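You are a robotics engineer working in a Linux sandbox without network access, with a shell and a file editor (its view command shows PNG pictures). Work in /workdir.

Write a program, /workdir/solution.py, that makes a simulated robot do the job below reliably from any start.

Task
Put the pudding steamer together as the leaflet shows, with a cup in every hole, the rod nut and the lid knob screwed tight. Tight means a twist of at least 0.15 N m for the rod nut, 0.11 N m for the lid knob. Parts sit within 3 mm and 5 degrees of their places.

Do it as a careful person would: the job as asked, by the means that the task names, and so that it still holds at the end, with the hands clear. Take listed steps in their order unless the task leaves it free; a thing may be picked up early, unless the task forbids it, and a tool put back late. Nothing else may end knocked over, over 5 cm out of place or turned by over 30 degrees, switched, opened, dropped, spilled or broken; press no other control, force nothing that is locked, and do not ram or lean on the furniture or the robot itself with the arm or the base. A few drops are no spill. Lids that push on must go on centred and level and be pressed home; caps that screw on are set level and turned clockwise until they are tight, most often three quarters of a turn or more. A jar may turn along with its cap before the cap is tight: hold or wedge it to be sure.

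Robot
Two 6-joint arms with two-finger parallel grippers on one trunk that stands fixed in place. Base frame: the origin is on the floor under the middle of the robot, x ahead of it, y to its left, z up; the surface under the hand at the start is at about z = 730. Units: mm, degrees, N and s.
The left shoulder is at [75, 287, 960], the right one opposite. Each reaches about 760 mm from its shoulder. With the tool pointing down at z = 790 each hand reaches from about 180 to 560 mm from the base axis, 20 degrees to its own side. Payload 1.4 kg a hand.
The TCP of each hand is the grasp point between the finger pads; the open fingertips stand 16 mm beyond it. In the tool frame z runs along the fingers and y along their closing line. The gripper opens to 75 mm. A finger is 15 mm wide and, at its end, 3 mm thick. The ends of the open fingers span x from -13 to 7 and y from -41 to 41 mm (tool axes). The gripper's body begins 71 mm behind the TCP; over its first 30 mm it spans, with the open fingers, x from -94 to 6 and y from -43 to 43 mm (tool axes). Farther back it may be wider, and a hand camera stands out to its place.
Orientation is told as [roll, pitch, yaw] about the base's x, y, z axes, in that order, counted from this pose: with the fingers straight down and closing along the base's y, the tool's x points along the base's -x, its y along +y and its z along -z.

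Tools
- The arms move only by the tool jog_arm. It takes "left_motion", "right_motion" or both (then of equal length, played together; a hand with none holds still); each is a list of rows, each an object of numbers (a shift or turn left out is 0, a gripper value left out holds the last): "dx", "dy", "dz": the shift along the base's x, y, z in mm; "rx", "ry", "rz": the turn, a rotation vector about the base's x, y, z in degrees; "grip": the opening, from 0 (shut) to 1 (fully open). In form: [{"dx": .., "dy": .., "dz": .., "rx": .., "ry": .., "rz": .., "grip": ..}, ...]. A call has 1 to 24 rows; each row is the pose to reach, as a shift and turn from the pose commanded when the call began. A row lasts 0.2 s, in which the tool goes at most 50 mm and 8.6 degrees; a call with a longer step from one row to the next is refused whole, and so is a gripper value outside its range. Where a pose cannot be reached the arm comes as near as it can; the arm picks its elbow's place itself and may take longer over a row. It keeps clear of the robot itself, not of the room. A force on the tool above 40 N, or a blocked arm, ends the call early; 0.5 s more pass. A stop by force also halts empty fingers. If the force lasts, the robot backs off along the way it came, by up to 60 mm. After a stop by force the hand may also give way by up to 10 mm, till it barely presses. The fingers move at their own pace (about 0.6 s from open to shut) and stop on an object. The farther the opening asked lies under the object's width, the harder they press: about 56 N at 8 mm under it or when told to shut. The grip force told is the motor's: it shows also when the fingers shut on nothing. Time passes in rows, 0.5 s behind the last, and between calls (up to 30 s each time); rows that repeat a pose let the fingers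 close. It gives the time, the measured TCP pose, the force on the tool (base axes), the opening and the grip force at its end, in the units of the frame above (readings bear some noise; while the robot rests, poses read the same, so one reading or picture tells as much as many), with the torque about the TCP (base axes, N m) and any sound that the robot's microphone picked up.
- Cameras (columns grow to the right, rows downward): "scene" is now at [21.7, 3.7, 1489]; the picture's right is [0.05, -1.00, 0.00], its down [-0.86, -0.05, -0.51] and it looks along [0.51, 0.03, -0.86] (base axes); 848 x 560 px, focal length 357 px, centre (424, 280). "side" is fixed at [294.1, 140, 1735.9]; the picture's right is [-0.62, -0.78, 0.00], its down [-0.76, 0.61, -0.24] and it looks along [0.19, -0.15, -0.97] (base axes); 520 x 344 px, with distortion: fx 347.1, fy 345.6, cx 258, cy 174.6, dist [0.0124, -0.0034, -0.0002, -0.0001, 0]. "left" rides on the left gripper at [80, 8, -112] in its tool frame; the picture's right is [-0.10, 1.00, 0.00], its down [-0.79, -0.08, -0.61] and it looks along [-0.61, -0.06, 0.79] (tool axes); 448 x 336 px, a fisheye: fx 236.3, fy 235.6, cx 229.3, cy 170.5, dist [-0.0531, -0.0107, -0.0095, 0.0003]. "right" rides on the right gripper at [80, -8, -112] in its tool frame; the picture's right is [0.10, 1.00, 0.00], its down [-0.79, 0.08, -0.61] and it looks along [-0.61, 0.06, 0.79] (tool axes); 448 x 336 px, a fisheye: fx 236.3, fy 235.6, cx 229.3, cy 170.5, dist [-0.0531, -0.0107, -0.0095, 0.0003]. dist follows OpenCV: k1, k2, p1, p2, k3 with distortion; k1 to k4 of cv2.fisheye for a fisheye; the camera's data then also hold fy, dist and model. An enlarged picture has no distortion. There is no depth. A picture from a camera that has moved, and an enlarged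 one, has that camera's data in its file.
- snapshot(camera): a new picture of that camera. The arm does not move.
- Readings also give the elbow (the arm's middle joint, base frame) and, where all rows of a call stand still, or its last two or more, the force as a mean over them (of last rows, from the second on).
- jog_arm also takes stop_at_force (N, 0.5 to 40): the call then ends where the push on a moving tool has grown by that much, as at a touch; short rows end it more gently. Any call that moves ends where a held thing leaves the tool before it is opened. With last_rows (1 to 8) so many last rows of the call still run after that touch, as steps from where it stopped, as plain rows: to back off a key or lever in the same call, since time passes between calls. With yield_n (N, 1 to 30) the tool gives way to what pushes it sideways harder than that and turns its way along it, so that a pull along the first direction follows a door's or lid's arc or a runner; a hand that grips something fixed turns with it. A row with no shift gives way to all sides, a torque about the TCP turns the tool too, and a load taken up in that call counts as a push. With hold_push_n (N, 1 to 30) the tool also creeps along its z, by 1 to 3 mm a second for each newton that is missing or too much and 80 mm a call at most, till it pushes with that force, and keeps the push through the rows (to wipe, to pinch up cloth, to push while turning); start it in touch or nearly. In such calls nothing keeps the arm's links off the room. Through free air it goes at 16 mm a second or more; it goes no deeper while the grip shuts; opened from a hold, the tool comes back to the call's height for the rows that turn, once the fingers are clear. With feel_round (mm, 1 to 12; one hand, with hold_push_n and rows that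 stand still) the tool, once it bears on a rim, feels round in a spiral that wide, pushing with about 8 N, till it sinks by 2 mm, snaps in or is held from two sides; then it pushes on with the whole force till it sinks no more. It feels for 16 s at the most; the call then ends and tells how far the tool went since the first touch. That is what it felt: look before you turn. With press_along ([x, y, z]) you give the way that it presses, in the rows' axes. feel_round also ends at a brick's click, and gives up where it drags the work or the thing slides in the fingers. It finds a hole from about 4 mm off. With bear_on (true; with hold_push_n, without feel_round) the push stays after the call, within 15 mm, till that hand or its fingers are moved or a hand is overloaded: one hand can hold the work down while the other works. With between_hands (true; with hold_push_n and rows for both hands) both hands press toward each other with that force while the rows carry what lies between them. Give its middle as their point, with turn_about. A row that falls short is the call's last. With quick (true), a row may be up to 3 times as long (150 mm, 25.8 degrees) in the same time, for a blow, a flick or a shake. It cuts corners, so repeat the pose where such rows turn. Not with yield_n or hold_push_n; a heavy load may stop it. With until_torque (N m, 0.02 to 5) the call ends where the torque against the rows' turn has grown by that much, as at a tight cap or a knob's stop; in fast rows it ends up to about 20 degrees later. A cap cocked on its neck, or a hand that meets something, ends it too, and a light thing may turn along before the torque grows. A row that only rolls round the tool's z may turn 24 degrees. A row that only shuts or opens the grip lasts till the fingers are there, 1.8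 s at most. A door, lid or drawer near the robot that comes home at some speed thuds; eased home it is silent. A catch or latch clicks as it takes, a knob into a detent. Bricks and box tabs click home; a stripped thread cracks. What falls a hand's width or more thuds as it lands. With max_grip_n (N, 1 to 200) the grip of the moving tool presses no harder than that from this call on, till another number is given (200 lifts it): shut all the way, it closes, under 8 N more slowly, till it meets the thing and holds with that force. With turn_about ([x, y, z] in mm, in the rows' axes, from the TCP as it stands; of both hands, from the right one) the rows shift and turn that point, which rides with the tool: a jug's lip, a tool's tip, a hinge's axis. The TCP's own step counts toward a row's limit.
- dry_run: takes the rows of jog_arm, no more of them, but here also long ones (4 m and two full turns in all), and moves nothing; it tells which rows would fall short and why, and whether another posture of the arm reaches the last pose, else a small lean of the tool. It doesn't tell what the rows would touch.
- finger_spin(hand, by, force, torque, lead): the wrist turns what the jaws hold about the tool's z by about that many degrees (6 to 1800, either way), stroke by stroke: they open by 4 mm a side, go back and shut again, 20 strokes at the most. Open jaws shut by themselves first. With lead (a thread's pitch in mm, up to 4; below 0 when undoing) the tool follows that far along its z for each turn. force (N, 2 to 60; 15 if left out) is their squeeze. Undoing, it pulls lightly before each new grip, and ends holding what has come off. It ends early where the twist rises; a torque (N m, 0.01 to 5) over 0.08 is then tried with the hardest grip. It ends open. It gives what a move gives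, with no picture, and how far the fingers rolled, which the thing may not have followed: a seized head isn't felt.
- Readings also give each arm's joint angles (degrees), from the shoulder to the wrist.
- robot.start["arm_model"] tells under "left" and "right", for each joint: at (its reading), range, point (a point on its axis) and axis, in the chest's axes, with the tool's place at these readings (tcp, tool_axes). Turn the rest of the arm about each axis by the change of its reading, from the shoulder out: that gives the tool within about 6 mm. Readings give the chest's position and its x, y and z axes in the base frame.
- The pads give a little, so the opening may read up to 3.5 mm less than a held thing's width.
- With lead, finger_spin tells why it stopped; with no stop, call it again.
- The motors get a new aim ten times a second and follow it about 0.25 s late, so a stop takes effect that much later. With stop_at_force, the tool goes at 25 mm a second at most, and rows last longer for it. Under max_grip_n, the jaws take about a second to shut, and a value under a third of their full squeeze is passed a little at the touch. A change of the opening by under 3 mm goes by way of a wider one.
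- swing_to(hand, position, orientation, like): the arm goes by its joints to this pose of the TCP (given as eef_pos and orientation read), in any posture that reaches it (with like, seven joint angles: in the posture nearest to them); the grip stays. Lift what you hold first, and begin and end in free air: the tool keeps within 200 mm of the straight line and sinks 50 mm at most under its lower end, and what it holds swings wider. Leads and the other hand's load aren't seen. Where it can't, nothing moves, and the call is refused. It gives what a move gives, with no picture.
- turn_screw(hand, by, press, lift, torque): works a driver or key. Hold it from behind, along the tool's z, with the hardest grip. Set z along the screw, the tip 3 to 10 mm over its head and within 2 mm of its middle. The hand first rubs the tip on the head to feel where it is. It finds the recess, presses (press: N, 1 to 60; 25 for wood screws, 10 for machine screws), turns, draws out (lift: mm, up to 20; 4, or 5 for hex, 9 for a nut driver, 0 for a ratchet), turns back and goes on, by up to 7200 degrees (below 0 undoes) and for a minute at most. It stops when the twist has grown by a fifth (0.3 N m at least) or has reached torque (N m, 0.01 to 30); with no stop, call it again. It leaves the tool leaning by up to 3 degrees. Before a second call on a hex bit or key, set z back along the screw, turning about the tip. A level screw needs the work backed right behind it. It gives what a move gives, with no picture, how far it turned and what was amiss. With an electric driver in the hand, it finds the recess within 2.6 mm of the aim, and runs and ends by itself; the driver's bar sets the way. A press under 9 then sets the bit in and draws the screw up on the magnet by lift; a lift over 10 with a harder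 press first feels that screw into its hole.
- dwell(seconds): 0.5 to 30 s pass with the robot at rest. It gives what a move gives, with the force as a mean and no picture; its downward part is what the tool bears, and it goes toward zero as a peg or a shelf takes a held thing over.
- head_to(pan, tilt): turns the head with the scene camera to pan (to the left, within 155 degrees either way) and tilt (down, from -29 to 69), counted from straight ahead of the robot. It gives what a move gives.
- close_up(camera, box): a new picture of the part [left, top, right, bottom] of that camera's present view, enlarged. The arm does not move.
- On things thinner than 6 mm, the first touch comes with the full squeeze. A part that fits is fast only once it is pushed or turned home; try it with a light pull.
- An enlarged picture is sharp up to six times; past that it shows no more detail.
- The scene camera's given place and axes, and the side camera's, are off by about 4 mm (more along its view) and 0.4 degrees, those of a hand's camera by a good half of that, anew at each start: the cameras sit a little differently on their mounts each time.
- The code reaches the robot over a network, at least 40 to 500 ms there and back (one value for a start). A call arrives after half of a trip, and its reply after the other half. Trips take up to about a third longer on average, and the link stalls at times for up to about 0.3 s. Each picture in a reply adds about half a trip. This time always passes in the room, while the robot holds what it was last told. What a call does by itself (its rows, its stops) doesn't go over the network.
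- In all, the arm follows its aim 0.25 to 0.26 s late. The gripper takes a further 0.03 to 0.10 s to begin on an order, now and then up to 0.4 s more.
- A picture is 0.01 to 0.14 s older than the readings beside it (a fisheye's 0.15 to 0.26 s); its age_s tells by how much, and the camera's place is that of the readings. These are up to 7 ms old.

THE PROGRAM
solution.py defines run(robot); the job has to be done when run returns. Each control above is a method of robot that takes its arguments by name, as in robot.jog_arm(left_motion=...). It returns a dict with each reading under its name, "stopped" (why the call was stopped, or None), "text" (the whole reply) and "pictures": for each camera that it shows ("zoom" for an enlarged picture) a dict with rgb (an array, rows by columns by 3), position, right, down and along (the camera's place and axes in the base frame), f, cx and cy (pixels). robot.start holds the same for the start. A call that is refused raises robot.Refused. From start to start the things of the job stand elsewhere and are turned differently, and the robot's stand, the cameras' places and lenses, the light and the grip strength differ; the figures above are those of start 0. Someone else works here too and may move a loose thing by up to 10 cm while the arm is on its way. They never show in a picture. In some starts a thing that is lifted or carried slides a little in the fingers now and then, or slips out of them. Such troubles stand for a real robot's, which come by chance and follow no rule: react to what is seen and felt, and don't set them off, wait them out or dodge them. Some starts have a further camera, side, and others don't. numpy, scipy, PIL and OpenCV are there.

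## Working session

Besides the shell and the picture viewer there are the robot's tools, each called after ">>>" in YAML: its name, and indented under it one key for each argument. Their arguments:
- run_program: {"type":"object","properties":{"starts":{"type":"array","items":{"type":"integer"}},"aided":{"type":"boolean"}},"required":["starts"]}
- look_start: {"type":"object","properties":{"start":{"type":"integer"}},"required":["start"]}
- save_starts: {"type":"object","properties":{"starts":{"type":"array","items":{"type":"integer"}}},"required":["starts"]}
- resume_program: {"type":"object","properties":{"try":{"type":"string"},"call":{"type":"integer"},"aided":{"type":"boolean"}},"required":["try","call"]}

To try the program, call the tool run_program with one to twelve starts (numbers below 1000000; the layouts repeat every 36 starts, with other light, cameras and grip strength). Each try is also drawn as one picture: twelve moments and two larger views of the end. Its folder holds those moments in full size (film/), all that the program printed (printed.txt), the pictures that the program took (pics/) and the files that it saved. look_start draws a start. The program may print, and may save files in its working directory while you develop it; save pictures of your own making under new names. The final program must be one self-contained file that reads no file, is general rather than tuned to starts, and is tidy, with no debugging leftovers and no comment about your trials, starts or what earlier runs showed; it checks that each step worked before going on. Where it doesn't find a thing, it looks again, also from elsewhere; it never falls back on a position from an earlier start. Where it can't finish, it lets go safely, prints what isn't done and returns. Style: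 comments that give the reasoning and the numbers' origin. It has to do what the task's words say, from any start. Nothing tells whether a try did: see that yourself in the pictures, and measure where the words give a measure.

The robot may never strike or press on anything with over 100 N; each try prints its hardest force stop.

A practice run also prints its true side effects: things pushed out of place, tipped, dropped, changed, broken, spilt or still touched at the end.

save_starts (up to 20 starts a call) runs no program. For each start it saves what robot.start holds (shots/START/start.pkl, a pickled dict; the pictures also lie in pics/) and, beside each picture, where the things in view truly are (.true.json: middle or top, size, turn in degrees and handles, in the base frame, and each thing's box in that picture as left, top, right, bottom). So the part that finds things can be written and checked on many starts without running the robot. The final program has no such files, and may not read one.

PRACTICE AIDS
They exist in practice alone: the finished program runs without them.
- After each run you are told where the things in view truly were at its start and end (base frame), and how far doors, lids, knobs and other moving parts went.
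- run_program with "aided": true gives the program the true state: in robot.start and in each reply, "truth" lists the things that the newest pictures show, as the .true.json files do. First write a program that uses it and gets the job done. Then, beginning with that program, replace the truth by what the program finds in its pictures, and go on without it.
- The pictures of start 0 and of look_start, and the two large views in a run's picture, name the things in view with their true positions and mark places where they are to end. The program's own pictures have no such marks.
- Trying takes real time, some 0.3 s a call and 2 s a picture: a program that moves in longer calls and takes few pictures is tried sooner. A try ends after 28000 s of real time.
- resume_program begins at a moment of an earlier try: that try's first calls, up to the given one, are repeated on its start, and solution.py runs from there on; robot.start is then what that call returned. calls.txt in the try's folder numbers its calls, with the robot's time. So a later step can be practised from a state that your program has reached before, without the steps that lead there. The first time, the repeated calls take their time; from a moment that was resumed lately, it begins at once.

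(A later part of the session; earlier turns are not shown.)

```bash
cd /workdir && cat src/s5_scene.py src/s6_hands.py dev/lib.py dev/aid.py dev/off.py
```

```text
# How far the parts that carry others usually slide and turn at a touch: three shifts and three turns.
PLAY = {"pan": [1, 1, 0, 0, 0, 1], "footed tier": [1.5, 1.5, 0, 0, 0, 2], "flat tier": [0, 0, 0, 0, 0, 3],
        "lid": [1, 1, 0, 0, 0, 0]}


class Scene:
    def __init__(self, link):
        self.link, self.board, self.parts, self.lifted = link, None, [], []

    def resting(self):
        return [self.board] + [part for part in self.parts if part not in self.lifted]

    def lift(self, part):
        self.lifted.append(part)

    def named(self, name):
        return [part for part in self.parts if part.name == name]

    def load_of(self, base):
        """A part with all that has been fitted to it."""
        return [base] + [rider for part in self.parts if part.on is base for rider in self.load_of(part)]

    def play(self, scale=1.0):
        """How the pan and the parts in it may have been pushed about since they were last seen."""
        return [Freedom(self.load_of(part), scale * np.array(PLAY[part.name]))
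                for part in self.load_of(self.named("pan")[0]) if part.name in PLAY]

    def ground(self, points):
        """The height of what lies under these points: the board, the table, or nothing in front of it."""
        local = carry(inverse(self.board.pose), points)
        on_board = (abs(local[..., :2]) < BOARD_HALF + 1).all(-1)
        return np.where(on_board, TABLE + BOARD_THICKNESS, np.where(local[..., 0] < -BOARD_HALF[0] - 70, 0, TABLE))

    def distance(self, points, spare=()):
        least = (points[:, 2] - self.ground(points)).min() + 2
        # The robot itself: the shelf that carries its arms ends at x = 160, and each arm turns on a post.
        least = min(least, points[:, 0].min() - 160, np.hypot(points[:, 0] - 60, abs(points[:, 1]) - 300).min() - 90)
        for part in self.resting()[1:]:
            if part not in spare:
                least = min(least, part.shape.distance(carry(inverse(part.pose), points)).min() + 0.0)
        return least

    def highest(self, start, end, reach):
        """The top of the highest thing within reach of the way from start to end."""
        way = np.linspace(start[:2], end[:2], 20)
        return max([TABLE + 60] + [part.middle()[2] + part.shape.height / 2 for part in self.resting()[1:]
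                                   if np.linalg.norm(way - part.middle()[:2], axis=1).min() < reach + part.shape.radius])


# ======================================================================================
# Picking parts up and putting them down, with a look before each touch and one after it.
# ======================================================================================

PINCH = np.array([1.0, 0.0, 9.0])  # the middle of the pads' ends, in the tool's axes; they reach 8 mm deeper

# Where each part is pinched: the height on its axis, its width there, and the squeeze in N. The fingertips
# stay 1 to 2 mm above the plate under the flat tier's hub, the dome under the lid's stud, and the plate
# round a cup that sits in its hole.
GRASPS = {"footed tier": (76, 8, 200), "cup": (31, 50, 15), "tube": (27, 16, 20), "flat tier": (12, 16, 200),
          "nut": (12, 24.5, 25), "lid": (96.5, 6, 200), "knob": (18, 32, 25)}
TRAVEL_HEIGHT = TABLE + 175  # the TCP is then over 40 mm above the rod and the lid's stud


class Hands:
    def __init__(self, link, scene):
        self.link, self.scene = link, scene
        self.arms = [Arm(link, name) for name in ("left", "right")]

    # ---- looking ----

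    def pictures(self, arm, focus=None):
        """A picture of the hand's camera and, if points are given, an enlarged one that holds them."""
        pictures = [Picture(self.link.snapshot(arm.name))]
        if focus is not None:
            pixels = pictures[0].project(carry(inverse(arm.pose() @ arm.mount), focus))
            pixels = pixels[pictures[0].inside(pixels, -40)]
            if len(pixels):
                half = np.clip(np.ptp(pixels, axis=0).max() / 2 + 12, 38, 130)
                middle = np.clip((pixels.min(0) + pixels.max(0)) / 2, half, [447 - half, 335 - half])
                pictures.append(Picture(self.link.close_up(arm.name, np.r_[middle - half, middle + half])))
        return pictures

    def find_fingers(self, arm):
        """Measure where the camera sits from the fingers' outline: its given place is off by 2 to 4 mm."""
        tips = carry(arm.pose(), [[5, -50, 16], [5, 50, 16], [5, 0, -25]])
        camera, fingers = Body(arm.mount), Body(np.eye(4), shape=Gripper(arm.opening()))
        fit = Fit(self.pictures(arm, tips), camera, [fingers], [Freedom([camera], [3, 3, 3, 0.25, 0.25, 0.25])])
        fit.search().refine()
        self.note("fingers", fit, arm)
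        if fit.support(fingers) > 0.5:
            arm.mount = fit.pose_of(camera)
        return fit.support(fingers) > 0.5

    def locate(self, arm, pictures, freedoms=()):
        """Fit the camera to all known parts, and move those that have a freedom to where they are seen."""
        tool, before, slopes = arm.expect()
        camera = Body(tool @ arm.mount)
        screens = [Body(tool, shape=Gripper(arm.opening()))]
        if arm.held:
            screens.append(Body(tool @ arm.held.pose, arm.held.name))
        parts = self.scene.resting()
        root = np.linalg.cholesky(before)
        fit = Fit(pictures, camera, parts, [Freedom([camera] + screens, root, tool[:3, 3]), *freedoms], screens,
                  [Freedom([part], part.doubt, part.middle()) for part in parts]).search().refine()
        self.note("locate", fit, arm)
        if sum(fit.count(part) for part in parts if fit.support(part) > 0.5) >= 40:
            arm.learn(slopes, before, root @ fit.state[:6], root @ fit.spread[:6, :6] @ root.T)
            for part in parts:
                part.pose = fit.pose_of(part, minor=False)
        return fit

    def inspect_held(self, arm, pictures, doubt=(2, 0.7, 2, 1.5, 3, 1.5)):
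        """Fit the pose of the held part in the tool's axes. Returns how well it was seen."""
        freedom = Freedom([arm.held], doubt, PINCH)
        fit = Fit(pictures, Body(arm.mount), [arm.held], [freedom], [Body(np.eye(4), shape=Gripper(arm.opening()))])
        fit.search().refine()
        self.note("held", fit, arm)
        if fit.support(arm.held) > 0.4:
            arm.held.pose = fit.pose_of(arm.held)
        return fit.support(arm.held)

    def note(self, what, fit, arm):
        pass

    # ---- planning ----

    def clearance(self, tool, opening, rises=(0, 12, 30), spare=()):
        """The least distance of the gripper from the table and the parts on its way down to this pose."""
        points = np.concatenate([carry(tool, Gripper(opening).points()) + rise * UP for rise in rises])
        return self.scene.distance(points, spare)

    @staticmethod
    def grasp(frame, name, yaw, pitch):
        """The tool's pose on a part; yaw and pitch are those it will have once the part stands upright."""
        axes = swing(UP, frame[:3, 2]) @ tool_axes(yaw, pitch)
        return pose(axes, carry(frame, GRASPS[name][0] * UP) - axes @ PINCH)

    @staticmethod
    def opening_for(name):
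        return min(GRASPS[name][1] + 16, 66)

    def deliveries(self, arm, name, hold, place, rise, yaws=None):
        """Poses of a part, upright at the place, that the arm can bring it to; each with its cost."""
        found = []
        outward = heading(place - arm.shoulder)
        tool_yaw = heading(inverse(hold)[:3, 1]) - 90  # of the tool, when the part's own yaw is zero
        for yaw in outward - tool_yaw + np.arange(-90, 91, 15) if yaws is None else yaws:
            seat = pose(rz(yaw), place)
            tool, aside = seat @ inverse(hold), abs(wrap(yaw + tool_yaw - outward))
            if aside < 100 and arm.reaches(tool, shifted(tool, (rise + 15) * UP)):
                room = self.clearance(tool, GRASPS[name][1] + 6, (5, 15, 30))
                if room > 0:
                    found.append((aside / 30 + 2 * max(0, 5 - room), yaw))
        return sorted(found)

    def plan(self, part, place, rise, yaws=None, pitches=range(10, 46, 5), arms=None):
        """The best arm and grasp to take a part to a place: (cost, arm, yaw, pitch), or None."""
        options = []
        for arm, pitch, aside in itertools.product(arms or self.arms, pitches, range(-90, 91, 15)):
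            yaw = heading(part.place() - arm.shoulder) + aside
            cost = abs(pitch - 12) / 8 + abs(aside) / 30 + length((part.place() - arm.shoulder)[:2]) / 200
            options.append((cost, arm, yaw, pitch))
        best = None
        for cost, arm, yaw, pitch in sorted(options, key=lambda option: option[0]):
            if best and cost > best[0]:
                break
            tool = self.grasp(part.pose, part.name, yaw, pitch)
            if not arm.reaches(tool, shifted(tool, 45 * UP), margin=3):
                continue
            room = self.clearance(tool, self.opening_for(part.name), spare=[part])
            ends = self.deliveries(arm, part.name, inverse(tool) @ part.pose, place, rise, yaws) if room > 0 else []
            if ends:
                cost += 2 * max(0, 5 - room) + ends[0][0]
                if not best or cost < best[0]:
                    best = (cost, arm, yaw, pitch)
        return best

    # ---- moving ----

    def lifted(self, arm, tool, height):
        """The pose raised to this height, and drawn in toward the shoulder if it is out of reach there."""
        inward = unit((arm.shoulder - tool[:3, 3]) * [1, 1, 0])
        for draw in range(0, 120, 10):
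            raised = shifted(tool, max(0, height - tool[2, 3]) * UP + draw * inward)
            if arm.reaches(raised, margin=1):
                return raised
        return tool

    def travel(self, arm, goal, grip=None):
        """Go up, across and down to the goal, so that the hand and what it holds pass over everything."""
        start = arm.pose()
        hang = GRASPS[arm.held.name][0] + 15 if arm.held else 25
        height = max(self.scene.highest(start[:3, 3], goal[:3, 3], arm.held.shape.radius + 60 if arm.held else 110) + hang + 20,
                     min(start[2, 3], goal[2, 3]))
        first, last = self.lifted(arm, start, height), self.lifted(arm, goal, height)
        rising = arm.postures(arm.straight(start, first))
        falling = arm.postures(arm.straight(goal, last))[::-1]
        across = []
        for share in np.linspace(0, 1, 9)[1:-1]:
            joints = rising[-1] + share * (falling[0] - rising[-1])
            raised = arm.joints_for(self.lifted(arm, arm.true_pose(joints), height))
            across.append(joints if raised is None else raised)
        arm.follow(rising + across + falling + arm.postures([goal]), 30.0 if arm.held else 45.0, grip)

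    def park(self, arm):
        """To the arm's own side, clear of the board and of the head's view."""
        goal = pose(DOWN, [230, 430 * arm.side, 1000])
        if length(arm.pose()[:3, 3] - goal[:3, 3]) > 30:
            self.travel(arm, goal)

    def make_way(self, arm):
        for other in self.arms:
            if other is not arm:
                self.park(other)

    # ---- picking and placing ----

    def pick(self, part, arm, yaw, pitch):
        height, width, squeeze = GRASPS[part.name]
        opening = self.opening_for(part.name)
        outline = carry(part.pose, part.shape.edges[::3, PLACE])
        above = max(outline[:, 2].max(), part.place(part.shape.height)[2]) - part.place(height)[2] + 16
        self.make_way(arm)
        self.travel(arm, shifted(self.grasp(part.pose, part.name, yaw, pitch), (above + 12) * UP), opening)
        fit = self.locate(arm, self.pictures(arm, outline), [Freedom([part], [2, 2, 0, 0, 0, 1])])
        if fit.support(part) < 0.4:
            raise Trouble(f"the {part.name} is not where it was seen")
        tool = self.grasp(part.pose, part.name, yaw, pitch)
        arm.land(shifted(tool, above * UP), point=PINCH)
        arm.slide(tool, 8.0)
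        self.locate(arm, self.pictures(arm, outline), [Freedom([part], [1, 1, 0, 0, 0, 1])])
        tool = self.grasp(part.pose, part.name, yaw, pitch)
        self.log("at grasp", step_between(tool, arm.pose()))
        arm.grip(0, squeeze)
        self.log("gripped", arm.opening(), arm.reading("gripper_force"), step_between(tool, arm.pose()))
        if abs(arm.opening() - width) > 4.5:
            raise Trouble(f"the fingers closed to {arm.opening():.0f} mm on the {part.name}")
        hold = inverse(arm.pose()) @ part.pose
        arm.held = Body(shifted(hold, [0, -carry(hold, height * UP)[1], 0]), part.name)  # the fingers centre it
        self.scene.lift(part)
        arm.slide(shifted(tool, 35 * UP), 8.0)
        before = arm.held.pose
        seen = self.inspect_held(arm, self.pictures(arm, carry(arm.pose() @ arm.held.pose, part.shape.edges[::3, PLACE])))
        self.log("lifted", arm.opening(), seen, step_between(before, arm.held.pose), "sag", step_between(shifted(tool, 35 * UP), arm.pose()))

    def log(self, *words):
        pass


# loads the sections of the solution into this namespace
import glob as _g, pickle, time, sys, os
for _f in sorted(_g.glob('/workdir/src/s[0-9]*.py')):
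    exec(compile(open(_f).read(),_f,'exec'))
np.set_printoptions(precision=2,suppress=True,linewidth=170)
from PIL import Image
NAMES={'steamer pan':'pan','footed tier':'footed tier','spacer tube':'tube','flat tier':'flat tier','pudding cup':'cup','domed lid':'lid','rod nut':'nut','lid knob':'knob','steamer board':'board'}
def load(f): return pickle.load(open(f,'rb'))
def truth_parts(truth):
    out=[]
    for t in truth:
        n=NAMES.get(t['name'])
        if not n: continue
        c=np.array(t['centre'],float); z=t['foot_top_z'][0]
        if n=='board': b=Body(pose(rz(t['yaw']+90),[c[0],c[1],742]),n)
        else: b=Body(pose(rz(t['yaw']+(90 if 'tier' in n else 0)),[c[0],c[1],z]),n)
        b.tilt=t['tilt']; b.centre=c; out.append(b)
    return out
def overlay(fit,k=0,sc=1.0,crop=None,r=1.0):
    v=fit.views[k]; im=cv2.resize(v['picture'].rgb,None,fx=sc,fy=sc,interpolation=cv2.INTER_CUBIC)
    met=v.get('met',np.ones(len(v['pixels']),bool))
    for (u,w),m in zip(v['pixels'],met):
        cv2.circle(im,(int((u+.5)*sc*16-8),int((w+.5)*sc*16-8)),int(16*r),(0,255,0) if m else (255,0,0),-1,cv2.LINE_AA,4)
    if crop is not None:
        u,w=((v['pixels'].min(0)+v['pixels'].max(0))/2*sc).astype(int); im=np.array(Image.fromarray(im).crop((u-crop//2,w-crop//2,u+crop//2,w+crop//2)))
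    return im
def sheet(ims,cols,out='/tmp/m.png',labels=None):
    w=max(i.shape[1] for i in ims);h=max(i.shape[0] for i in ims); W=np.zeros((h*(-(-len(ims)//cols)),w*cols,3),np.uint8)
    for k,i in enumerate(ims):
        W[k//cols*h:k//cols*h+i.shape[0],k%cols*w:k%cols*w+i.shape[1]]=i
        if labels: cv2.putText(W,str(labels[k]),(k%cols*w+3,k//cols*h+13),cv2.FONT_HERSHEY_SIMPLEX,.45,(255,255,0),1,cv2.LINE_AA)
    Image.fromarray(W).save(out)
def section(pic,cam,frame,rmax,z0,z1,sc=10):
    """resample a picture on the axial plane of a part that faces the camera"""
    loc=carry(inverse(frame),cam[:3,3]); e=toward(heading(loc)+90)
    r,z=np.meshgrid(np.arange(-rmax,rmax,1/sc),np.arange(z1,z0,-1/sc))
    im=sample(pic.rgb,pic.project(carry(inverse(cam)@frame,r[...,None]*e+z[...,None]*UP)))
    return im
from lib import *
import lib
def fmt(w):
    if isinstance(w,np.ndarray): return '['+' '.join('%.1f'%x for x in w.ravel())+']'
    if isinstance(w,(float,np.floating)): return '%.2f'%w
    return str(w)
LOG=open('log.txt','w'); TEXT=open('texts.txt','w'); N=[0]; CALLS=[0]; STATE={}
def log(self,*words): LOG.write(f'{CALLS[0]:4d} '+' '.join(map(fmt,words))+'\n'); LOG.flush()
def note(self,what,fit,arm=None):
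    N[0]+=1; name=f'{N[0]:03d}_{what}'
    log(self,name,arm.name if arm else '',*(['cam',step_between(fit.camera.pose,fit.pose_of(fit.camera))] if what!='held' else []),*[f'{(p.name or "g")[:4]}:{fit.count(p)}:{fit.support(p):.2f}' for p in fit.parts if fit.count(p)>8])
    ims=[overlay(fit,k,448/v['picture'].height,r=.9) for k,v in enumerate(fit.views)]
    if ims: Image.fromarray(np.hstack(ims)).save(name+'.jpg',quality=88)
    pickle.dump(dict(what=what,pics=[p.raw for p in fit.pictures],major=fit.major,cam=fit.camera.pose,camfit=fit.pose_of(fit.camera),parts=[(p.name,p.pose,fit.pose_of(p),p.doubt) for p in fit.parts],screens=[(p.name,p.pose,getattr(p.shape,'half',0)) for p in fit.screens],
        freedoms=[([([fit.camera]+fit.parts+fit.screens).index(b) for b in f.bodies if b in [fit.camera]+fit.parts+fit.screens],f.basis,f.pivot) for f in fit.freedoms],truth=STATE.get('truth')),open(name+'.pkl','wb'))
Hands.log=log; Hands.note=note
_pi=Picture.__init__
def pi(self,d): _pi(self,d); self.raw=d
Picture.__init__=pi
_call=Link.call
def call(self,control,**k):
    r=_call(self,control,**k); CALLS[0]+=1
    if r.get('truth'): STATE['truth']=r['truth']; STATE.setdefault('all',{}).update({t['name']:t for t in r['truth']})
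    if r.get('stopped') or 'sound' in r.get('text','').lower() or 'hear' in r.get('text','').lower(): log(None,'!!',control,r.get('stopped'),[l for l in r['text'].split('\n') if 'sound' in l.lower() or 'hear' in l.lower()])
    if control=='jog_arm': TEXT.write(f'--- {CALLS[0]} '+' | '.join(l for l in r['text'].split('\n') if not l.startswith(('left_','right_','chest','head','clock')))+'\n'); TEXT.flush()
    return r
Link.call=call
def truth(*names): return [(t['name'],t['centre'],t['yaw'],t['tilt'],t['foot_top_z']) for t in STATE['truth'] if NAMES.get(t['name']) in names]
def aided_start(robot):
    L=Link(robot); S=Scene(L); S.board=Body(pose(place=[515,-20,742]),'board'); H=Hands(L,S)
    for a in H.arms: H.park(a)
    L.call('head_to',pan=0,tilt=55); L.snapshot('scene'); ps=truth_parts(STATE['truth'])
    S.parts=[p for p in ps if p.name!='board']; pan=S.named('pan')[0]
    bs=[p for p in ps if p.name=='board']; S.board=bs[0] if bs else Body(pose(place=pan.place()-[75,0,0]),'board')
    for a in H.arms:
        H.make_way(a); H.find_fingers(a); c=S.board.place()
        for d,yaw,pitch in (([-120,150,170],0,5),([-60,40,160],-25,25),([-120,60,130],35,20)):
            P=c+np.array(d)*[1,a.side,1]; H.travel(a,pose(tool_axes(heading(P-a.shoulder)+yaw*a.side,pitch),P)); H.locate(a,H.pictures(a))
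    return L,S,H
def save(H,S,**k): pickle.dump((S.parts,S.board,S.lifted,[{k:v for k,v in a.__dict__.items() if k!='link'} for a in H.arms],CALLS[0],k),open('state.pkl','wb'))
def restore(robot,folder):
    st=load(f'/workdir/runs/{folder}/state.pkl')
    if len(st)==4: st=(st[0],st[1],[],st[2],st[3],{})
    L=Link(robot); S=Scene(L); H=Hands.__new__(Hands); H.link,H.scene,H.arms=L,S,[]
    for d in st[3]:
        a=Arm.__new__(Arm); a.__dict__.update(d); a.link=L; H.arms.append(a)
        if 'target' not in d: a.target=a.joints(); a.way=np.zeros(6)
    S.parts,S.board,S.lifted=st[:3]; CALLS[0]=st[4]
    for p in S.parts+[S.board]+[a.held for a in H.arms if a.held]: p.shape=SHAPES[p.name]; p.on=getattr(p,'on',None)
    return L,S,H,st[5]
def head(H,S,name,z=55):
    for a in H.arms: H.park(a)
    p=Picture(H.link.snapshot('scene')); u,v=p.project(carry(inverse(p.pose),S.named('pan')[0].place(z))); d=H.link.close_up('scene',[u-70,v-46,u+70,v+46]); pickle.dump(dict(d,truth=STATE['truth']),open(f'head_{name}.pkl','wb')); Image.fromarray(d['rgb']).save(f'head_{name}.png')
def rest(name,lean,head,xy,ground):
    sh=SHAPES[name]; R=rz(head)@ry(lean); a=np.radians(lean); low=(sh.outline[:,1]*np.cos(a)-sh.outline[:,0]*np.sin(a)).min(); m=R@(UP*sh.height/2)
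    return pose(R,[xy[0]-m[0],xy[1]-m[1],ground-low])

MOVES=[]
_send=Arm.send
def send(self,aims,grip=None,**k):
    r=_send(self,aims,grip,**k); MOVES.append(dict(call=CALLS[0],arm=self.name,aim=self.aim,read=self.read(),target=self.target,way=self.way,F=np.array(self.reading('force')),T=np.array(self.reading('torque')),w=self.opening(),by=sys._getframe(2).f_code.co_name,held=self.held and self.held.name)); pickle.dump(MOVES,open('moves.pkl','wb')); return r
Arm.send=send
from lib import *
class FakeRobot:
    class Refused(Exception): pass
    def __init__(s,k): s.start=load(f'/workdir/shots/{k}/start.pkl')
def offline(k=0):
    L=Link(FakeRobot(k)); S=Scene(L); H=Hands(L,S); return L,S,H
```

```bash
cd /workdir && for r in 012 013 017 018 020 021 023; do echo "=========== $r"; cat runs/${r}_start10/solution.py; done
```

```text
=========== 012
import sys; sys.path.insert(0,'/workdir/dev')
from aid import *
def put(H,S,arm,part,place_fn,group,hover,entry,yaws=None,tol=1.0,press=6):
    ends=H.deliveries(arm,part.name,arm.held.pose,place_fn(),hover,yaws); yaw=ends[0][1]; log(H,'deliver',part.name,yaw,ends[0][0])
    goal=lambda h: pose(rz(yaw),place_fn()+h*UP)@inverse(arm.held.pose)
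    focus=lambda h: np.r_[carry(pose(rz(yaw),place_fn()+h*UP),part.shape.edges[::3,PLACE]),carry(pose(rz(yaw),place_fn()+(entry-10)*UP),part.shape.edges[::3,PLACE]),[place_fn()+entry*UP]]
    H.travel(arm,goal(hover+12)); arm.land(goal(hover),3,2)
    for h in (hover,entry+4):
        if h!=hover: log(H,'land',arm.land(goal(h),tol,5,arm.held.place()),arm.sag)
        pics=H.pictures(arm,focus(h)); b=arm.held.pose; H.inspect_held(arm,pics); log(H,'held moved',step_between(b,arm.held.pose)); b=group[-1].pose; H.locate(arm,pics,group); log(H,'stack moved',step_between(b,group[-1].pose),'off',step_between(pose(rz(yaw),place_fn()+h*UP),arm.pose()@arm.held.pose))
    log(H,'land',arm.land(goal(entry+4),tol,5,arm.held.place()))
    arm.follow(arm.come_down(goal(entry+4))+arm.postures(arm.straight(goal(entry+4),goal(-press))),6.)
    log(H,'down',step_between(pose(rz(yaw),place_fn()),arm.pose()@arm.held.pose),np.array(arm.reading('force')))
    pics=H.pictures(arm,focus(0)); H.inspect_held(arm,pics); H.locate(arm,pics,group); log(H,'seen down',step_between(pose(rz(yaw),place_fn()),arm.pose()@arm.held.pose),truth(part.name))
    part.pose=arm.pose()@arm.held.pose; return yaw
def release(H,S,arm,part,group):
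    arm.grip(GRASPS[part.name][1]+6); arm.held=None; S.lifted.remove(part); arm.slide(shifted(arm.pose(),40*UP),8.)
    part.pose=pose(rz(heading(part.pose[:3,0])),part.place()); part.doubt=np.array([1.5,1.5,1.5,1,1,2]); b=part.pose
    H.locate(arm,H.pictures(arm,carry(part.pose,part.shape.edges[::3,PLACE])),group+[part],1.); log(H,'released',step_between(b,part.pose),part.place()-group[0].place(),truth(part.name,'pan')); part.doubt=KNOWN
def head(H,S,name):
    for a in H.arms: H.park(a)
    p=Picture(H.link.snapshot('scene')); u,v=p.project(carry(inverse(p.pose),S.named('pan')[0].place(55))); d=H.link.close_up('scene',[u-70,v-46,u+70,v+46]); pickle.dump(dict(d,truth=STATE['truth']),open(f'head_{name}.pkl','wb')); Image.fromarray(d['rgb']).save(f'head_{name}.png')
def run(robot):
    L,S,H=aided_start(robot)
    pan,foot,tube,flat,nut,lid,knob=(S.named(n)[0] for n in ('pan','footed tier','tube','flat tier','nut','lid','knob')); cups=sorted(S.named('cup'),key=lambda c:c.place()[1]); stack=[pan]
    def step(part,fn,hover,entry,yaws=None,**k):
        c,arm,yaw,pitch=H.plan(part,fn(),hover,yaws); log(H,'=====',part.name,c,arm.name,yaw,pitch)
        H.pick(part,arm,yaw,pitch); put(H,S,arm,part,fn,stack,hover,entry,yaws,**k); release(H,S,arm,part,stack); stack.append(part)
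    step(foot,lambda:pan.place(2),55,20); head(H,S,'foot')
    for h in sorted(HOLES,key=lambda h:-carry(foot.pose,[*h,0])[0]): step(cups.pop(0),lambda:carry(foot.pose,[*h,25.7-19.5]),45,20,tol=2)
    head(H,S,'cups')
    step(tube,lambda:foot.place(25.7),85,68); head(H,S,'tube')
    step(flat,lambda:foot.place(65.7),50,28,heading(foot.pose[:3,0])+np.array([0,120,240])); head(H,S,'flat')
    for h in sorted(HOLES,key=lambda h:-carry(flat.pose,[*h,0])[0]): step(cups.pop(0),lambda:carry(flat.pose,[*h,2.2-19.5]),55,20,tol=2)
    head(H,S,'cups2')
    pickle.dump((S.parts,S.board,[{k:v for k,v in a.__dict__.items() if k!='link'} for a in H.arms],CALLS[0]),open('state.pkl','wb'))
=========== 013
import sys; sys.path.insert(0,'/workdir/dev')
from aid import *
def look(H,arm,part,doubt):
    part.doubt=np.array(doubt,float); f=H.locate(arm,H.pictures(arm,carry(part.pose,part.shape.edges[::3,PLACE])),[part],2); part.doubt=KNOWN
    log(H,'look',part.middle(),lean_of(part.pose),heading(part.pose[:3,2]),truth(part.name))
def setdown(H,S,arm,part,frame,after):
    tool=frame@inverse(arm.held.pose); log(H,'setdown',H.clearance(tool,35),arm.joints_for(tool))
    H.travel(arm,shifted(tool,25*UP)); arm.land(shifted(tool,10*UP),2,2); arm.slide(shifted(tool,-2*UP),5.); log(H,'down',step_between(tool,arm.pose()))
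    part.pose=after; arm.grip(H.opening_for(part.name)); arm.held=None; S.lifted.remove(part); arm.slide(shifted(tool,45*UP),8.)
def run(robot):
    L,S,H,_=restore(robot,'012_start10'); arm=H.arms[1]
    pan,foot,tube,flat,nut,lid,knob=(S.named(n)[0] for n in ('pan','footed tier','tube','flat tier','nut','lid','knob'))
    tube.pose=shifted(foot.pose,25.7*UP)
    nut.pose=rest('nut',90,180,(217,-326),730)
    H.travel(arm,pose(tool_axes(0,0),[235,-326,800]),45); look(H,arm,nut,[2,2,.3,.3,.3,15]); look(H,arm,nut,[1,1,.3,.3,.3,3])
    h=heading(nut.pose[:3,2]); H.pick(nut,arm,h+180,-90)
    fr=rest('nut',90,180,(450,-310),742); spin=lambda fr:min((fr@pose(rz(a)) for a in np.arange(0,360,.5)),key=lambda f:abs((f@inverse(arm.held.pose))[2,1])+(f@inverse(arm.held.pose))[2,2])
    setdown(H,S,arm,nut,spin(fr),fr); look(H,arm,nut,[2,2,.3,.3,.3,5])
    h=heading(nut.pose[:3,2]); H.pick(nut,arm,h+180,-90+42)
    setdown(H,S,arm,nut,spin(rest('nut',20,180,(320,-300),742)),rest('nut',0,0,(323,-300),742))
    H.travel(arm,pose(tool_axes(0,10),[320,-300,800])); look(H,arm,nut,[4,4,.3,.3,.3,0])
    head(H,S,'x'); save(H,S)
=========== 017
import sys; sys.path.insert(0,'/workdir/dev')
from aid import *
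def run(robot):
    L,S,H,_=restore(robot,'013_start10'); arm=H.arms[1]; arm.aim=arm.read()
    pan,foot,tube,flat,nut,lid,knob=(S.named(n)[0] for n in ('pan','footed tier','tube','flat tier','nut','lid','knob'))
    stack=[p for p in S.parts if length((p.place()-pan.place())[:2])<60]
    foot.pose=pose(rz(-14),[485.3,-122.6,744.4]); tube.pose=shifted(foot.pose,25.7*UP); flat.pose=pose(rz(-10),foot.place(65.7)); pan.pose=pose(rz(90),[488,-122,742])
    for c in stack:
        if c.name=='cup':
            t=flat if c.place()[2]>770 else foot; c.pose=pose(place=min((carry(t.pose,[*h,(2.2 if t is flat else 25.7)-19.8]) for h in HOLES),key=lambda p:length(p-c.place())))
    H.pick(nut,arm,0,12); out=heading(foot.place()-arm.shoulder); ty=heading(inverse(arm.held.pose)[:3,1])-90; yaw=out+70-ty
    goal=lambda h,a=0: pose(rz(yaw+a),foot.place(93.4)+h*UP)@inverse(arm.held.pose)
    focus=lambda h: np.r_[carry(pose(place=foot.place(93.4+h)),nut.shape.edges[::3,PLACE]),carry(pose(place=foot.place(70)),nut.shape.edges[::3,PLACE])]
    def look(h):
        pics=H.pictures(arm,focus(h)); b=arm.held.pose; H.inspect_held(arm,pics); log(H,'held moved',step_between(b,arm.held.pose)); b=foot.pose; H.locate(arm,pics,stack); log(H,'stack moved',step_between(b,foot.pose),'at',(arm.pose()@arm.held.pose)[:3,3]-foot.place(93.4),truth('nut','flat tier'))
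    def state(t): log(H,t,'nut',(arm.pose()@arm.held.pose)[:3,3]-foot.place(93.4),'miss',arm.miss(),'F',np.array(arm.reading('force')),'T',np.array(arm.reading('torque'))*100,arm.opening())
    H.travel(arm,goal(25)); arm.land(goal(12),2,3); look(12)
    for a in (-35,-70,-105,-140,-105,-70,-35,0): arm.slide(goal(12,a)); state(f'air{a}')
    log(H,'land',arm.land(goal(3),.7,8,arm.held.place())); look(3); log(H,'land',arm.land(goal(3),.7,8,arm.held.place())); state('above')
    for h in (-2,-6): arm.slide(goal(h),4.); state(f'h{h}')
    for p in (3,6,10,15,3): arm.slide(goal(-4),press=p); state(f'press{p}')
    for a in (-35,-70,-105,-140): arm.slide(goal(-4,a),press=3); state(f'a{a}')
    look(0); arm.grip(0,200)
    for d in ((0,0,-30),(8,0,-30),(-8,0,-30),(0,8,-30),(0,-8,-30),(0,0,-45),(0,0,-10)): arm.slide(shifted(goal(-4,-140),d)); state(str(d))
    arm.slide(goal(-4,-140)); look(0); save(H,S,yaw=yaw)
=========== 018
import sys; sys.path.insert(0,'/workdir/dev')
from aid import *
def run(robot):
    L,S,H,k=restore(robot,'017_start10'); arm=H.arms[1]
    pan,foot,tube,flat,nut,lid,knob=(S.named(n)[0] for n in ('pan','footed tier','tube','flat tier','nut','lid','knob'))
    foot.on=pan; tube.on=flat.on=nut.on=foot
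    foot.pose=pose(rz(-16),[485.5,-122,744.4]); tube.pose=shifted(foot.pose,25.7*UP); flat.pose=pose(rz(-12),foot.place(65.7)); pan.pose=pose(rz(90),[488,-121.4,742])
    for c in S.named('cup'):
        t=c.on=flat if c.place()[2]>770 else foot; c.pose=pose(place=min((carry(t.pose,[*h,(2.2 if t is flat else 25.7)-19.8]) for h in HOLES),key=lambda p:length(p-c.place())))
    nut.pose=pose(place=foot.place(89.7)); out=heading(foot.place()-arm.shoulder)
    goal=lambda a,h=0: shifted(H.grasp(nut.pose,'nut',out+a,12),h*UP)
    def state(t): log(H,t,'miss',arm.miss(),'F',np.array(arm.reading('force')),'T',np.array(arm.reading('torque'))*100,arm.opening(),'yaw',heading(arm.pose()[:3,1])-90-out)
    arm.slide(goal(-70),press=2); arm.held=None; S.lifted=[]
    for s in range(22):
        arm.grip(37); arm.follow(arm.postures([goal(a,3) for a in np.linspace(-70,70,15)]+[goal(70)]))
        pics=H.pictures(arm,carry(nut.pose,nut.shape.edges[::3,PLACE])*1.0); f=H.locate(arm,pics,S.play()+[Freedom([nut],[0,0,1,0,0,0])])
        log(H,'seen',s,foot.place()-pan.place(),heading(foot.pose[:3,0]),heading(flat.pose[:3,0]),'gap',nut.place()[2]-flat.place(16)[2],truth('nut','flat tier'))
        if nut.place()[2]-flat.place(16)[2]<1.2: save(H,S); log(H,'saved'); break
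        arm.slide(goal(70),grip=0,max_grip_n=15); arm.grip(0,15); state('grip')
        arm.follow(arm.postures([goal(a) for a in np.linspace(70,-70,15)]),press=4); state('turned'); nut.pose=shifted(nut.pose,-.45*UP)
=========== 020
import sys; sys.path.insert(0,'/workdir/dev')
from aid import *
def run(robot):
    L,S,H,k=restore(robot,'018_start10'); arm=H.arms[1]
    pan,foot,tube,flat,nut,lid,knob=(S.named(n)[0] for n in ('pan','footed tier','tube','flat tier','nut','lid','knob'))
    out=heading(foot.place()-arm.shoulder)
    goal=lambda a,h=0: shifted(H.grasp(nut.pose,'nut',out+a,12),h*UP)
    def state(t): log(H,t,'miss',arm.miss(),'F',np.array(arm.reading('force')),'Tz',arm.reading('torque')[2],arm.opening(),arm.reading('gripper_force'),[(x[0][:3],x[2]) for x in truth('nut','flat tier','footed tier','pan')])
    def seen(s):
        pics=H.pictures(arm,carry(nut.pose,nut.shape.edges[::3,PLACE])*1.0); f=H.locate(arm,pics,S.play(2)+[Freedom([nut],[0,0,1,0,0,0])])
        log(H,'seen',s,foot.place()-pan.place(),heading(foot.pose[:3,0]),heading(flat.pose[:3,0]),'gap',nut.place()[2]-flat.place(16)[2],truth('nut'))
    for s,(P,last) in enumerate(((10,-70),(20,10),(28,10),(34,10))):
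        arm.slide(goal(70,1),grip=0,max_grip_n=200); arm.grip(0,200); state('grip')
        arm.slide(goal(70,1),press=P); state('press')
        for a in np.arange(60,last-1,-10):
            try: why=arm.follow(arm.postures([goal(a,1)]),press=P)
            except Trouble as e: log(H,'trouble',e); break
            state(f'a{a:.0f}')
            if abs(arm.reading('torque')[2])>0.5: break
        if s==2: Image.fromarray(L.close_up('right',[150,120,310,280])['rgb']).save('z.png')
        a=wrap(heading(arm.pose()[:3,1])-90-out)
        arm.follow(arm.postures([goal(a,1)])); state('relaxed')
        arm.grip(37); arm.follow(arm.postures([goal(b,3) for b in np.linspace(a,70,15)]+[goal(70)])); seen(s)
    save(H,S)
=========== 021
import sys; sys.path.insert(0,'/workdir/dev')
from aid import *
def run(robot):
    L,S,H,k=restore(robot,'020_start10'); arm=H.arms[1]
    pan,foot,tube,flat,nut,lid,knob=(S.named(n)[0] for n in ('pan','footed tier','tube','flat tier','nut','lid','knob'))
    foot.pose=pose(rz(74+90),[487,-124,744.4]); tube.pose=shifted(foot.pose,25.7*UP); flat.pose=pose(rz(72+90),foot.place(65.7)); nut.pose=pose(place=flat.place(16)); pan.pose=pose(rz(87),[488,-122,742])
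    for t,cs in ((flat,[c for c in S.named('cup') if c.place()[2]>770]),(foot,[c for c in S.named('cup') if c.place()[2]<770])):
        for c,h in zip(cs,HOLES): c.on=t; c.pose=pose(place=carry(t.pose,[*h,(2.2 if t is flat else 25.7)-19.8]))
    def state(t): log(H,t,'miss',arm.miss(),'F',np.array(arm.reading('force')),'Tz',arm.reading('torque')[2],arm.opening(),truth('lid','knob','pan'))
    # centre the stack
    out=heading(foot.place()-arm.shoulder); g=lambda p:H.grasp(pose(place=p),'nut',out,12)
    arm.slide(shifted(g(nut.place()),25*UP))
    ring_=carry(pan.pose,pan.shape.edges[::3,PLACE])
    H.locate(arm,H.pictures(arm,ring_),S.play(2)); log(H,'off',foot.place()-pan.place(),truth('pan','footed tier','nut'))
    arm.land(shifted(g(nut.place()),12*UP),1); arm.slide(g(nut.place()),8.); arm.grip(0,25)
    H.locate(arm,H.pictures(arm,ring_),S.play(1)); log(H,'off',foot.place()-pan.place(),truth('pan','footed tier','nut'))
    hold=inverse(arm.pose())@nut.pose; tool=pose(place=pan.place(84.1))@inverse(hold)
    log(H,'land',arm.land(shifted(tool,4*UP),.6,6,hold[:3,3],5)); arm.slide(shifted(tool,-1*UP),4.); arm.slide(tool); arm.grip(36); arm.slide(shifted(tool,30*UP),8.)
    d=pan.place(2.4)-foot.place()
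    for p in S.load_of(foot): p.pose=shifted(p.pose,d)
    H.locate(arm,H.pictures(arm,ring_),S.play(1)); log(H,'off',foot.place()-pan.place(),truth('pan','footed tier','nut'))
    # lid
    fn=lambda:pan.place(38); c,arm,yaw,pitch=H.plan(lid,fn(),75); log(H,'plan',c,arm.name,yaw,pitch)
    H.pick(lid,arm,yaw,pitch); yaw=H.deliveries(arm,'lid',arm.held.pose,fn(),75)[0][1]
    goal=lambda h: pose(rz(yaw),fn()+h*UP)@inverse(arm.held.pose)
    def look(h):
        pics=H.pictures(arm); b=arm.held.pose; H.inspect_held(arm,pics); log(H,'held moved',step_between(b,arm.held.pose)); H.locate(arm,pics,S.play()); now=arm.pose()@arm.held.pose; log(H,'at',now[:3,3]-fn(),lean_of(now),truth('lid','pan'))
    H.travel(arm,goal(85)); arm.land(goal(75),3,2); look(75); arm.land(goal(50),1.5,3,arm.held.place()); look(50); arm.land(goal(14),1,3,arm.held.place()); look(14); arm.land(goal(12),1,3,arm.held.place())
    for h in (3,0,-3): arm.slide(goal(h),5.); state(f'h{h}')
    arm.slide(goal(0),press=4); state('press'); look(0); arm.slide(goal(0)); arm.grip(20); lid.pose=pose(rz(yaw),fn()); arm.held=None; S.lifted.remove(lid); lid.on=pan; arm.slide(shifted(arm.pose(),40*UP),8.)
    H.locate(arm,H.pictures(arm),S.play()); log(H,'lid',lid.place()-pan.place(),truth('lid','pan')); head(H,S,'lid'); save(H,S)
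=========== 023
import sys; sys.path.insert(0,'/workdir/dev')
from aid import *
def run(robot):
    L,S,H,k=restore(robot,'022_start10')
    pan,foot,tube,flat,nut,lid,knob=(S.named(n)[0] for n in ('pan','footed tier','tube','flat tier','nut','lid','knob'))
    lid.pose=pose(place=[487,-123,776]); pan.pose=pose(rz(87),[487,-123,742]); arm=H.arms[0]; out=heading(lid.place()-arm.shoulder)
    for i,(dist,z,pitch) in enumerate(((60,900,50),(110,870,55),(110,840,55))):
        H.travel(arm,pose(tool_axes(out,pitch),lid.place()*[1,1,0]-dist*toward(out)+z*UP),75); pics=H.pictures(arm,carry(lid.pose,np.r_[ring(76,0,'top'),ring(60,90,'top')][:,PLACE])); H.locate(arm,pics,S.play(.5))
    arm=H.arms[1]; fn=lambda:lid.place(87); c,arm,yaw,pitch=H.plan(knob,fn(),40); log(H,'plan',c,arm.name,yaw,pitch)
    H.pick(knob,arm,yaw,pitch); out=heading(lid.place()-arm.shoulder); ty=heading(inverse(arm.held.pose)[:3,1])-90; A=70; yaw=out+A-ty
    goal=lambda h,a=0: pose(rz(yaw+a),lid.place(98)+h*UP)@inverse(arm.held.pose)
    focus=lambda h: np.r_[carry(pose(place=lid.place(98+h)),knob.shape.edges[::3,PLACE]),carry(pose(place=lid.place(80)),knob.shape.edges[::3,PLACE])]
    def look(h):
        pics=H.pictures(arm,focus(h)); b=arm.held.pose; H.inspect_held(arm,pics); log(H,'held moved',step_between(b,arm.held.pose)); b=lid.pose; H.locate(arm,pics,S.play()); log(H,'stack moved',step_between(b,lid.pose),'at',(arm.pose()@arm.held.pose)[:3,3]-lid.place(98),truth('knob','lid'))
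    def state(t): log(H,t,'miss',arm.miss(),'F',np.array(arm.reading('force')),'Tz',arm.reading('torque')[2],arm.opening(),[(x[0][:5],x[2],x[4][0]) for x in truth('knob','lid')])
    H.travel(arm,goal(25)); arm.land(goal(14),2,3); look(14)
    log(H,'land',arm.land(goal(4),.7,8,arm.held.place())); look(4); log(H,'land',arm.land(goal(3),.7,8,arm.held.place())); state('above')
    for h in (-2,-6): arm.slide(goal(h),4.); state(f'h{h}')
    arm.slide(goal(-4),press=4); state('press'); look(-4)
    arm.follow(arm.postures([goal(-4,-a) for a in np.linspace(0,140,15)]),press=4); state('turned')
    knob.pose=pose(place=lid.place(94)); knob.on=lid; arm.held=None; S.lifted.remove(knob)
    goal=lambda a,h=0: shifted(H.grasp(knob.pose,'knob',out+a,15),h*UP)
    for s in range(25):
        arm.grip(45); arm.follow(arm.postures([goal(a,3) for a in np.linspace(-70,70,15)]+[goal(70)]))
        pics=H.pictures(arm,carry(knob.pose,knob.shape.edges[::3,PLACE])); f=H.locate(arm,pics,S.play()+[Freedom([knob],[0,0,1,0,0,0])])
        log(H,'seen',s,lid.place()-pan.place(),'gap',knob.place()[2]-lid.place(87)[2],truth('knob','lid'))
        if knob.place()[2]-lid.place(87)[2]<1.0: break
        arm.slide(goal(70),grip=0,max_grip_n=20); arm.grip(0,20)
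        arm.follow(arm.postures([goal(a) for a in np.linspace(70,-70,15)]),press=4); state('turned'); knob.pose=shifted(knob.pose,-.4*UP)
    save(H,S); log(H,'saved')
    for P in (15,15,15):
        arm.slide(goal(70),grip=0,max_grip_n=200); arm.grip(0,200); arm.slide(goal(70),press=P); state('press'); n=0
        for a in np.arange(60,-71,-10):
            arm.follow(arm.postures([goal(a)]),press=P); state(f'a{a}'); n+=arm.reading('torque')[2]>.13
            if n>3: break
        arm.follow(arm.postures([goal(a)])); arm.grip(45); arm.follow(arm.postures([goal(b,3) for b in np.linspace(a,70,15)]+[goal(70)]))
        pics=H.pictures(arm,carry(knob.pose,knob.shape.edges[::3,PLACE])); f=H.locate(arm,pics,S.play()+[Freedom([knob],[0,0,1,0,0,0])]); log(H,'seen',lid.place()-pan.place(),'gap',knob.place()[2]-lid.place(87)[2],truth('knob','lid'))
        if n>3: break
    head(H,S,'knob')
```

```bash
cd /workdir && cat dev/t4.py dev/t12.py dev/mont.py; ls runs/010_start8 runs/009_start0 shots; cat runs/010_start8/solution.py
```

```text
from lib import *
import glob
# calibrate the scene camera on the known parts, then look at every part
def scene_cam(D):
    tr=load(D+'scene.pkl')['truth']; parts=truth_parts(tr); good=[p for p in parts if p.tilt<2 and p.name not in('lid','board')]
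    pics=[Picture(load(f)) for f in glob.glob(D+'z_*.pkl')]; cam=Body(pics[0].pose)
    f=Fit(pics,cam,good,[Freedom([cam],[4,4,6,.4,.4,.4])],[p for p in parts if p.name=='lid']).search().refine()
    e=step_between(cam.pose,f.pose_of(cam)); cam.pose=f.pose_of(cam)
    return cam,parts,e
if __name__=='__main__':
  B=load('bundle.pkl'); data=[]
  for D in sorted(glob.glob('../runs/009*/')+glob.glob('../runs/010*/')):
    cam,parts,e=scene_cam(D); print(D[-8:],e); data.append(([Picture(load(D+'z_lid.pkl'))],cam,[p for p in parts if p.name=='lid'][0],[]))
  parts,views=B[1]; lid=Body([T for k,T in parts if k=='lid'][0],'lid')
  for fs,cam in views:
    if 'lid' in fs[0]: data.append(([Picture(load(f)) for f in fs if 'z0' not in f],Body(cam),lid,[]))
  S=SHAPES['lid']; dome=np.array(DOME,float)
  for it in range(6):
    nrm=unit(np.array([[dz,-dr] for dr,dz in np.r_[dome[1:2]-dome[:1],dome[2:]-dome[:-2],dome[-1:]-dome[-2:-1]]])); gaps=[[] for _ in dome]
    for pics,cam,lid,_ in data:
        f=Fit(pics,cam,[lid],[Freedom([lid],[1e-3]*3+[0]*3)]); f.draw()
        for v in f.views:
            gap,st=f.match(v,np.full(len(v['pixels']),8. if it<3 else 4.)); G=np.einsum('ni,nij->nj',v['normal'],v['motion'])*1e3; L=carry(inverse(lid.pose),v['edges'][:,PLACE]); out=unit(L*[1,1,0])@lid.pose[:3,:3].T
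            for g,s,Gi,l,o in zip(gap,st,G,L,out):
                k=np.argmin(abs(dome[:,1]-l[2]))
                if abs(dome[k,1]-l[2])>.01: k=1
                if s>3: gaps[k].append(g/(Gi@(o*nrm[k,0]+UP*nrm[k,1])))
    d=np.array([np.median(g) if len(g)>5 else 0 for g in gaps]); dome+=d[:,None]*nrm
    print([len(g) for g in gaps],d,dome.round(1).tolist())
    SHAPES['lid']=Shape(list(dome)+[(3,98),(0,98)],[ring(*dome[0],'foot',0,.4)],[(dome[0],dome[1],0,.4)],dome=dome)
    for _,_,lid,_ in data: lid.shape=SHAPES['lid']
  ims=[]
  for pics,cam,lid,_ in data:
    f=Fit(pics,cam,[lid],[Freedom([lid],[3,3,0,0,0,0])]).search().refine(); print(step_between(lid.pose,f.pose_of(lid))[:2],round(f.support(lid),2),end='; ')
    ims.append(overlay(f,0,.85,440,1.3))
  sheet(ims,4)
from lib import *
ims=[]
for k in (1,3,16,18,19,17):
    D=f'../runs/010_start{k}/'; T=[load(D+f'tile{i}.pkl') for i in range(4)]; w=load(D+'scene.pkl')
    im=np.hstack([T[0]['rgb'],T[1]['rgb']]); im2=np.hstack([T[2]['rgb'],T[3]['rgb']]); dy=int(round(T[0]['cy']-T[2]['cy'])); im=np.vstack([im[:dy],im2])
    P=Picture(dict(T[0],rgb=im)); b=[t for t in w['truth'] if 'board' in t['name']]; c=np.array(b[0]['centre']) if b else np.array([t for t in w['truth'] if t['name']=='steamer pan'][0]['centre'])-[75,0,0]
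    x,y=np.meshgrid(np.arange(230,-260,-1.),np.arange(390,-390,-1.),indexing='ij'); g=np.dstack([x+c[0],y+c[1],0*x+742])
    o=sample(im,P.project(carry(inverse(P.pose),g))); l=np.log(cv2.GaussianBlur(o.astype(np.float32),(0,0),1)+3); ch=l[...,0]-l[...,2]; br=l.mean(2)
    on=(abs(x)<170)&(abs(y)<320); fr=(x<-180)&(x>-215)&(abs(y)<320); cb,cw=np.median(ch[on]),np.median(ch[fr]); t=(ch-cb)/(cw-cb); bb=br-np.median(br[on]); print(k,cb,cw,np.median(br[fr])-np.median(br[on]))
    ims+=[o,cv2.applyColorMap(np.uint8(np.clip(t/2,0,1)*255),cv2.COLORMAP_TURBO)[...,::-1],cv2.applyColorMap(np.uint8(np.clip((bb+1)/3,0,1)*255),cv2.COLORMAP_TURBO)[...,::-1]]
sheet([cv2.resize(i,None,fx=.75,fy=.75,interpolation=cv2.INTER_AREA) for i in ims[:15]],3)
import sys
from PIL import Image, ImageDraw
def mont(files,cols,scale=1.0,out='/tmp/m.png',crop=None):
    ims=[Image.open(f).convert('RGB') for f in files]
    if crop: ims=[i.crop(crop) for i in ims]
    w=int(max(i.width for i in ims)*scale);h=int(max(i.height for i in ims)*scale)
    W=Image.new('RGB',(cols*w,-(-len(ims)//cols)*h))
    for k,(i,f) in enumerate(zip(ims,files)):
        i=i.resize((int(i.width*scale),int(i.height*scale)),Image.LANCZOS); ImageDraw.Draw(i).text((3,3),f.split('/')[-1][:-4],fill=(255,255,0))
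        W.paste(i,((k%cols)*w,(k//cols)*h))
    W.save(out)
if __name__=='__main__': mont(sys.argv[3:],int(sys.argv[1]),float(sys.argv[2]))
runs/009_start0:
calls.txt
film
film.png
pics
printed.txt
scene.pkl
scene.png
solution.py
tile0.pkl
tile0.png
tile1.pkl
tile1.png
tile2.pkl
tile2.png
tile3.pkl
tile3.png
z_cup1.pkl
z_cup1.png
z_flat.pkl
z_flat.png
z_footed.pkl
z_footed.png
z_knob.pkl
z_knob.png
z_lid.pkl
z_lid.png
z_nut.pkl
z_nut.png
z_pan.pkl
z_pan.png
z_t-shirt.pkl
z_t-shirt.png
z_tube.pkl
z_tube.png

runs/010_start8:
calls.txt
film
film.png
pics
printed.txt
scene.pkl
scene.png
solution.py
tile0.pkl
tile0.png
tile1.pkl
tile1.png
tile2.pkl
tile2.png
tile3.pkl
tile3.png
z_cup1.pkl
z_cup1.png
z_cup2.pkl
z_cup2.png
z_flat.pkl
z_flat.png
z_footed.pkl
z_footed.png
z_knob.pkl
z_knob.png
z_lid.pkl
z_lid.png
z_nut.pkl
z_nut.png
z_pan.pkl
z_pan.png
z_t-shirt.pkl
z_t-shirt.png
z_tube.pkl
z_tube.png

shots:
0
1
10
11
12
13
14
15
16
17
18
19
2
3
4
5
6
7
8
9
import sys; sys.path.insert(0,'/workdir/dev')
from base import *
def run(robot):
    b=Bot(robot)
    for h,s in (('left',1),('right',-1)): goto(b,h,pose(DOWN,[230,430*s,1000]))
    b.call('head_to',pan=0,tilt=55)
    r=b.call('snapshot',camera='scene'); p=keep(b,r,'scene'); truth=r['truth']
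    uv=proj(p,[[x,y,z] for x in (200,760) for y in (-520,480) for z in (730,800)]); lo=uv.min(0); hi=uv.max(0)
    c=(lo+hi)/2
    for k,(i,j) in enumerate([(-1,-1),(0,-1),(-1,0),(0,0)]):
        x0=int(c[0]+i*280); y0=int(c[1]+j*185*0.7)
        keep(b,b.call('close_up',camera='scene',box=[x0,y0,x0+280,y0+185]),f'tile{k}')
    n=0
    for t in truth:
        if t['name'].startswith('folded') or 'board' in t['name']: continue
        if t['name']=='pudding cup' and t['tilt']==0 and n>=1 and t['foot_top_z'][0]>740: continue
        if t['name']=='pudding cup': n+=1
        u,v=proj(p,t['centre']); keep(b,b.call('close_up',camera='scene',box=[int(u)-70,int(v)-46,int(u)+70,int(v)+46]),'z_'+t['name'].split()[0 if 'tier' in t['name'] else -1]+(str(n) if 'cup' in t['name'] else ''))
    pan=[t for t in truth if t['name']=='steamer pan'][0]['centre']
    if abs(pan[0]-621)<2 and abs(pan[1]+61)<2:
        c=np.array([621-35,-61+35,770.]); yaw=np.degrees(np.arctan2(c[1]-300,c[0]-60)); R=tool(yaw,35)
        b.path('left',[b.cmd['left']]*3,grip=0.2)
        goto(b,'left',pose(R,c+[0,0,80])); b.line('left',pose(R,c+[0,0,5]),step=10)
        b.line('left',pose(R,c+[-15,95,5]),step=8); print(b.err('left'),b.r['left_force'])
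        b.line('left',pose(R,c+[0,75,90]),step=10)
        goto(b,'left',pose(DOWN,[230,430,1000])); b.call('snapshot',camera='scene')
```

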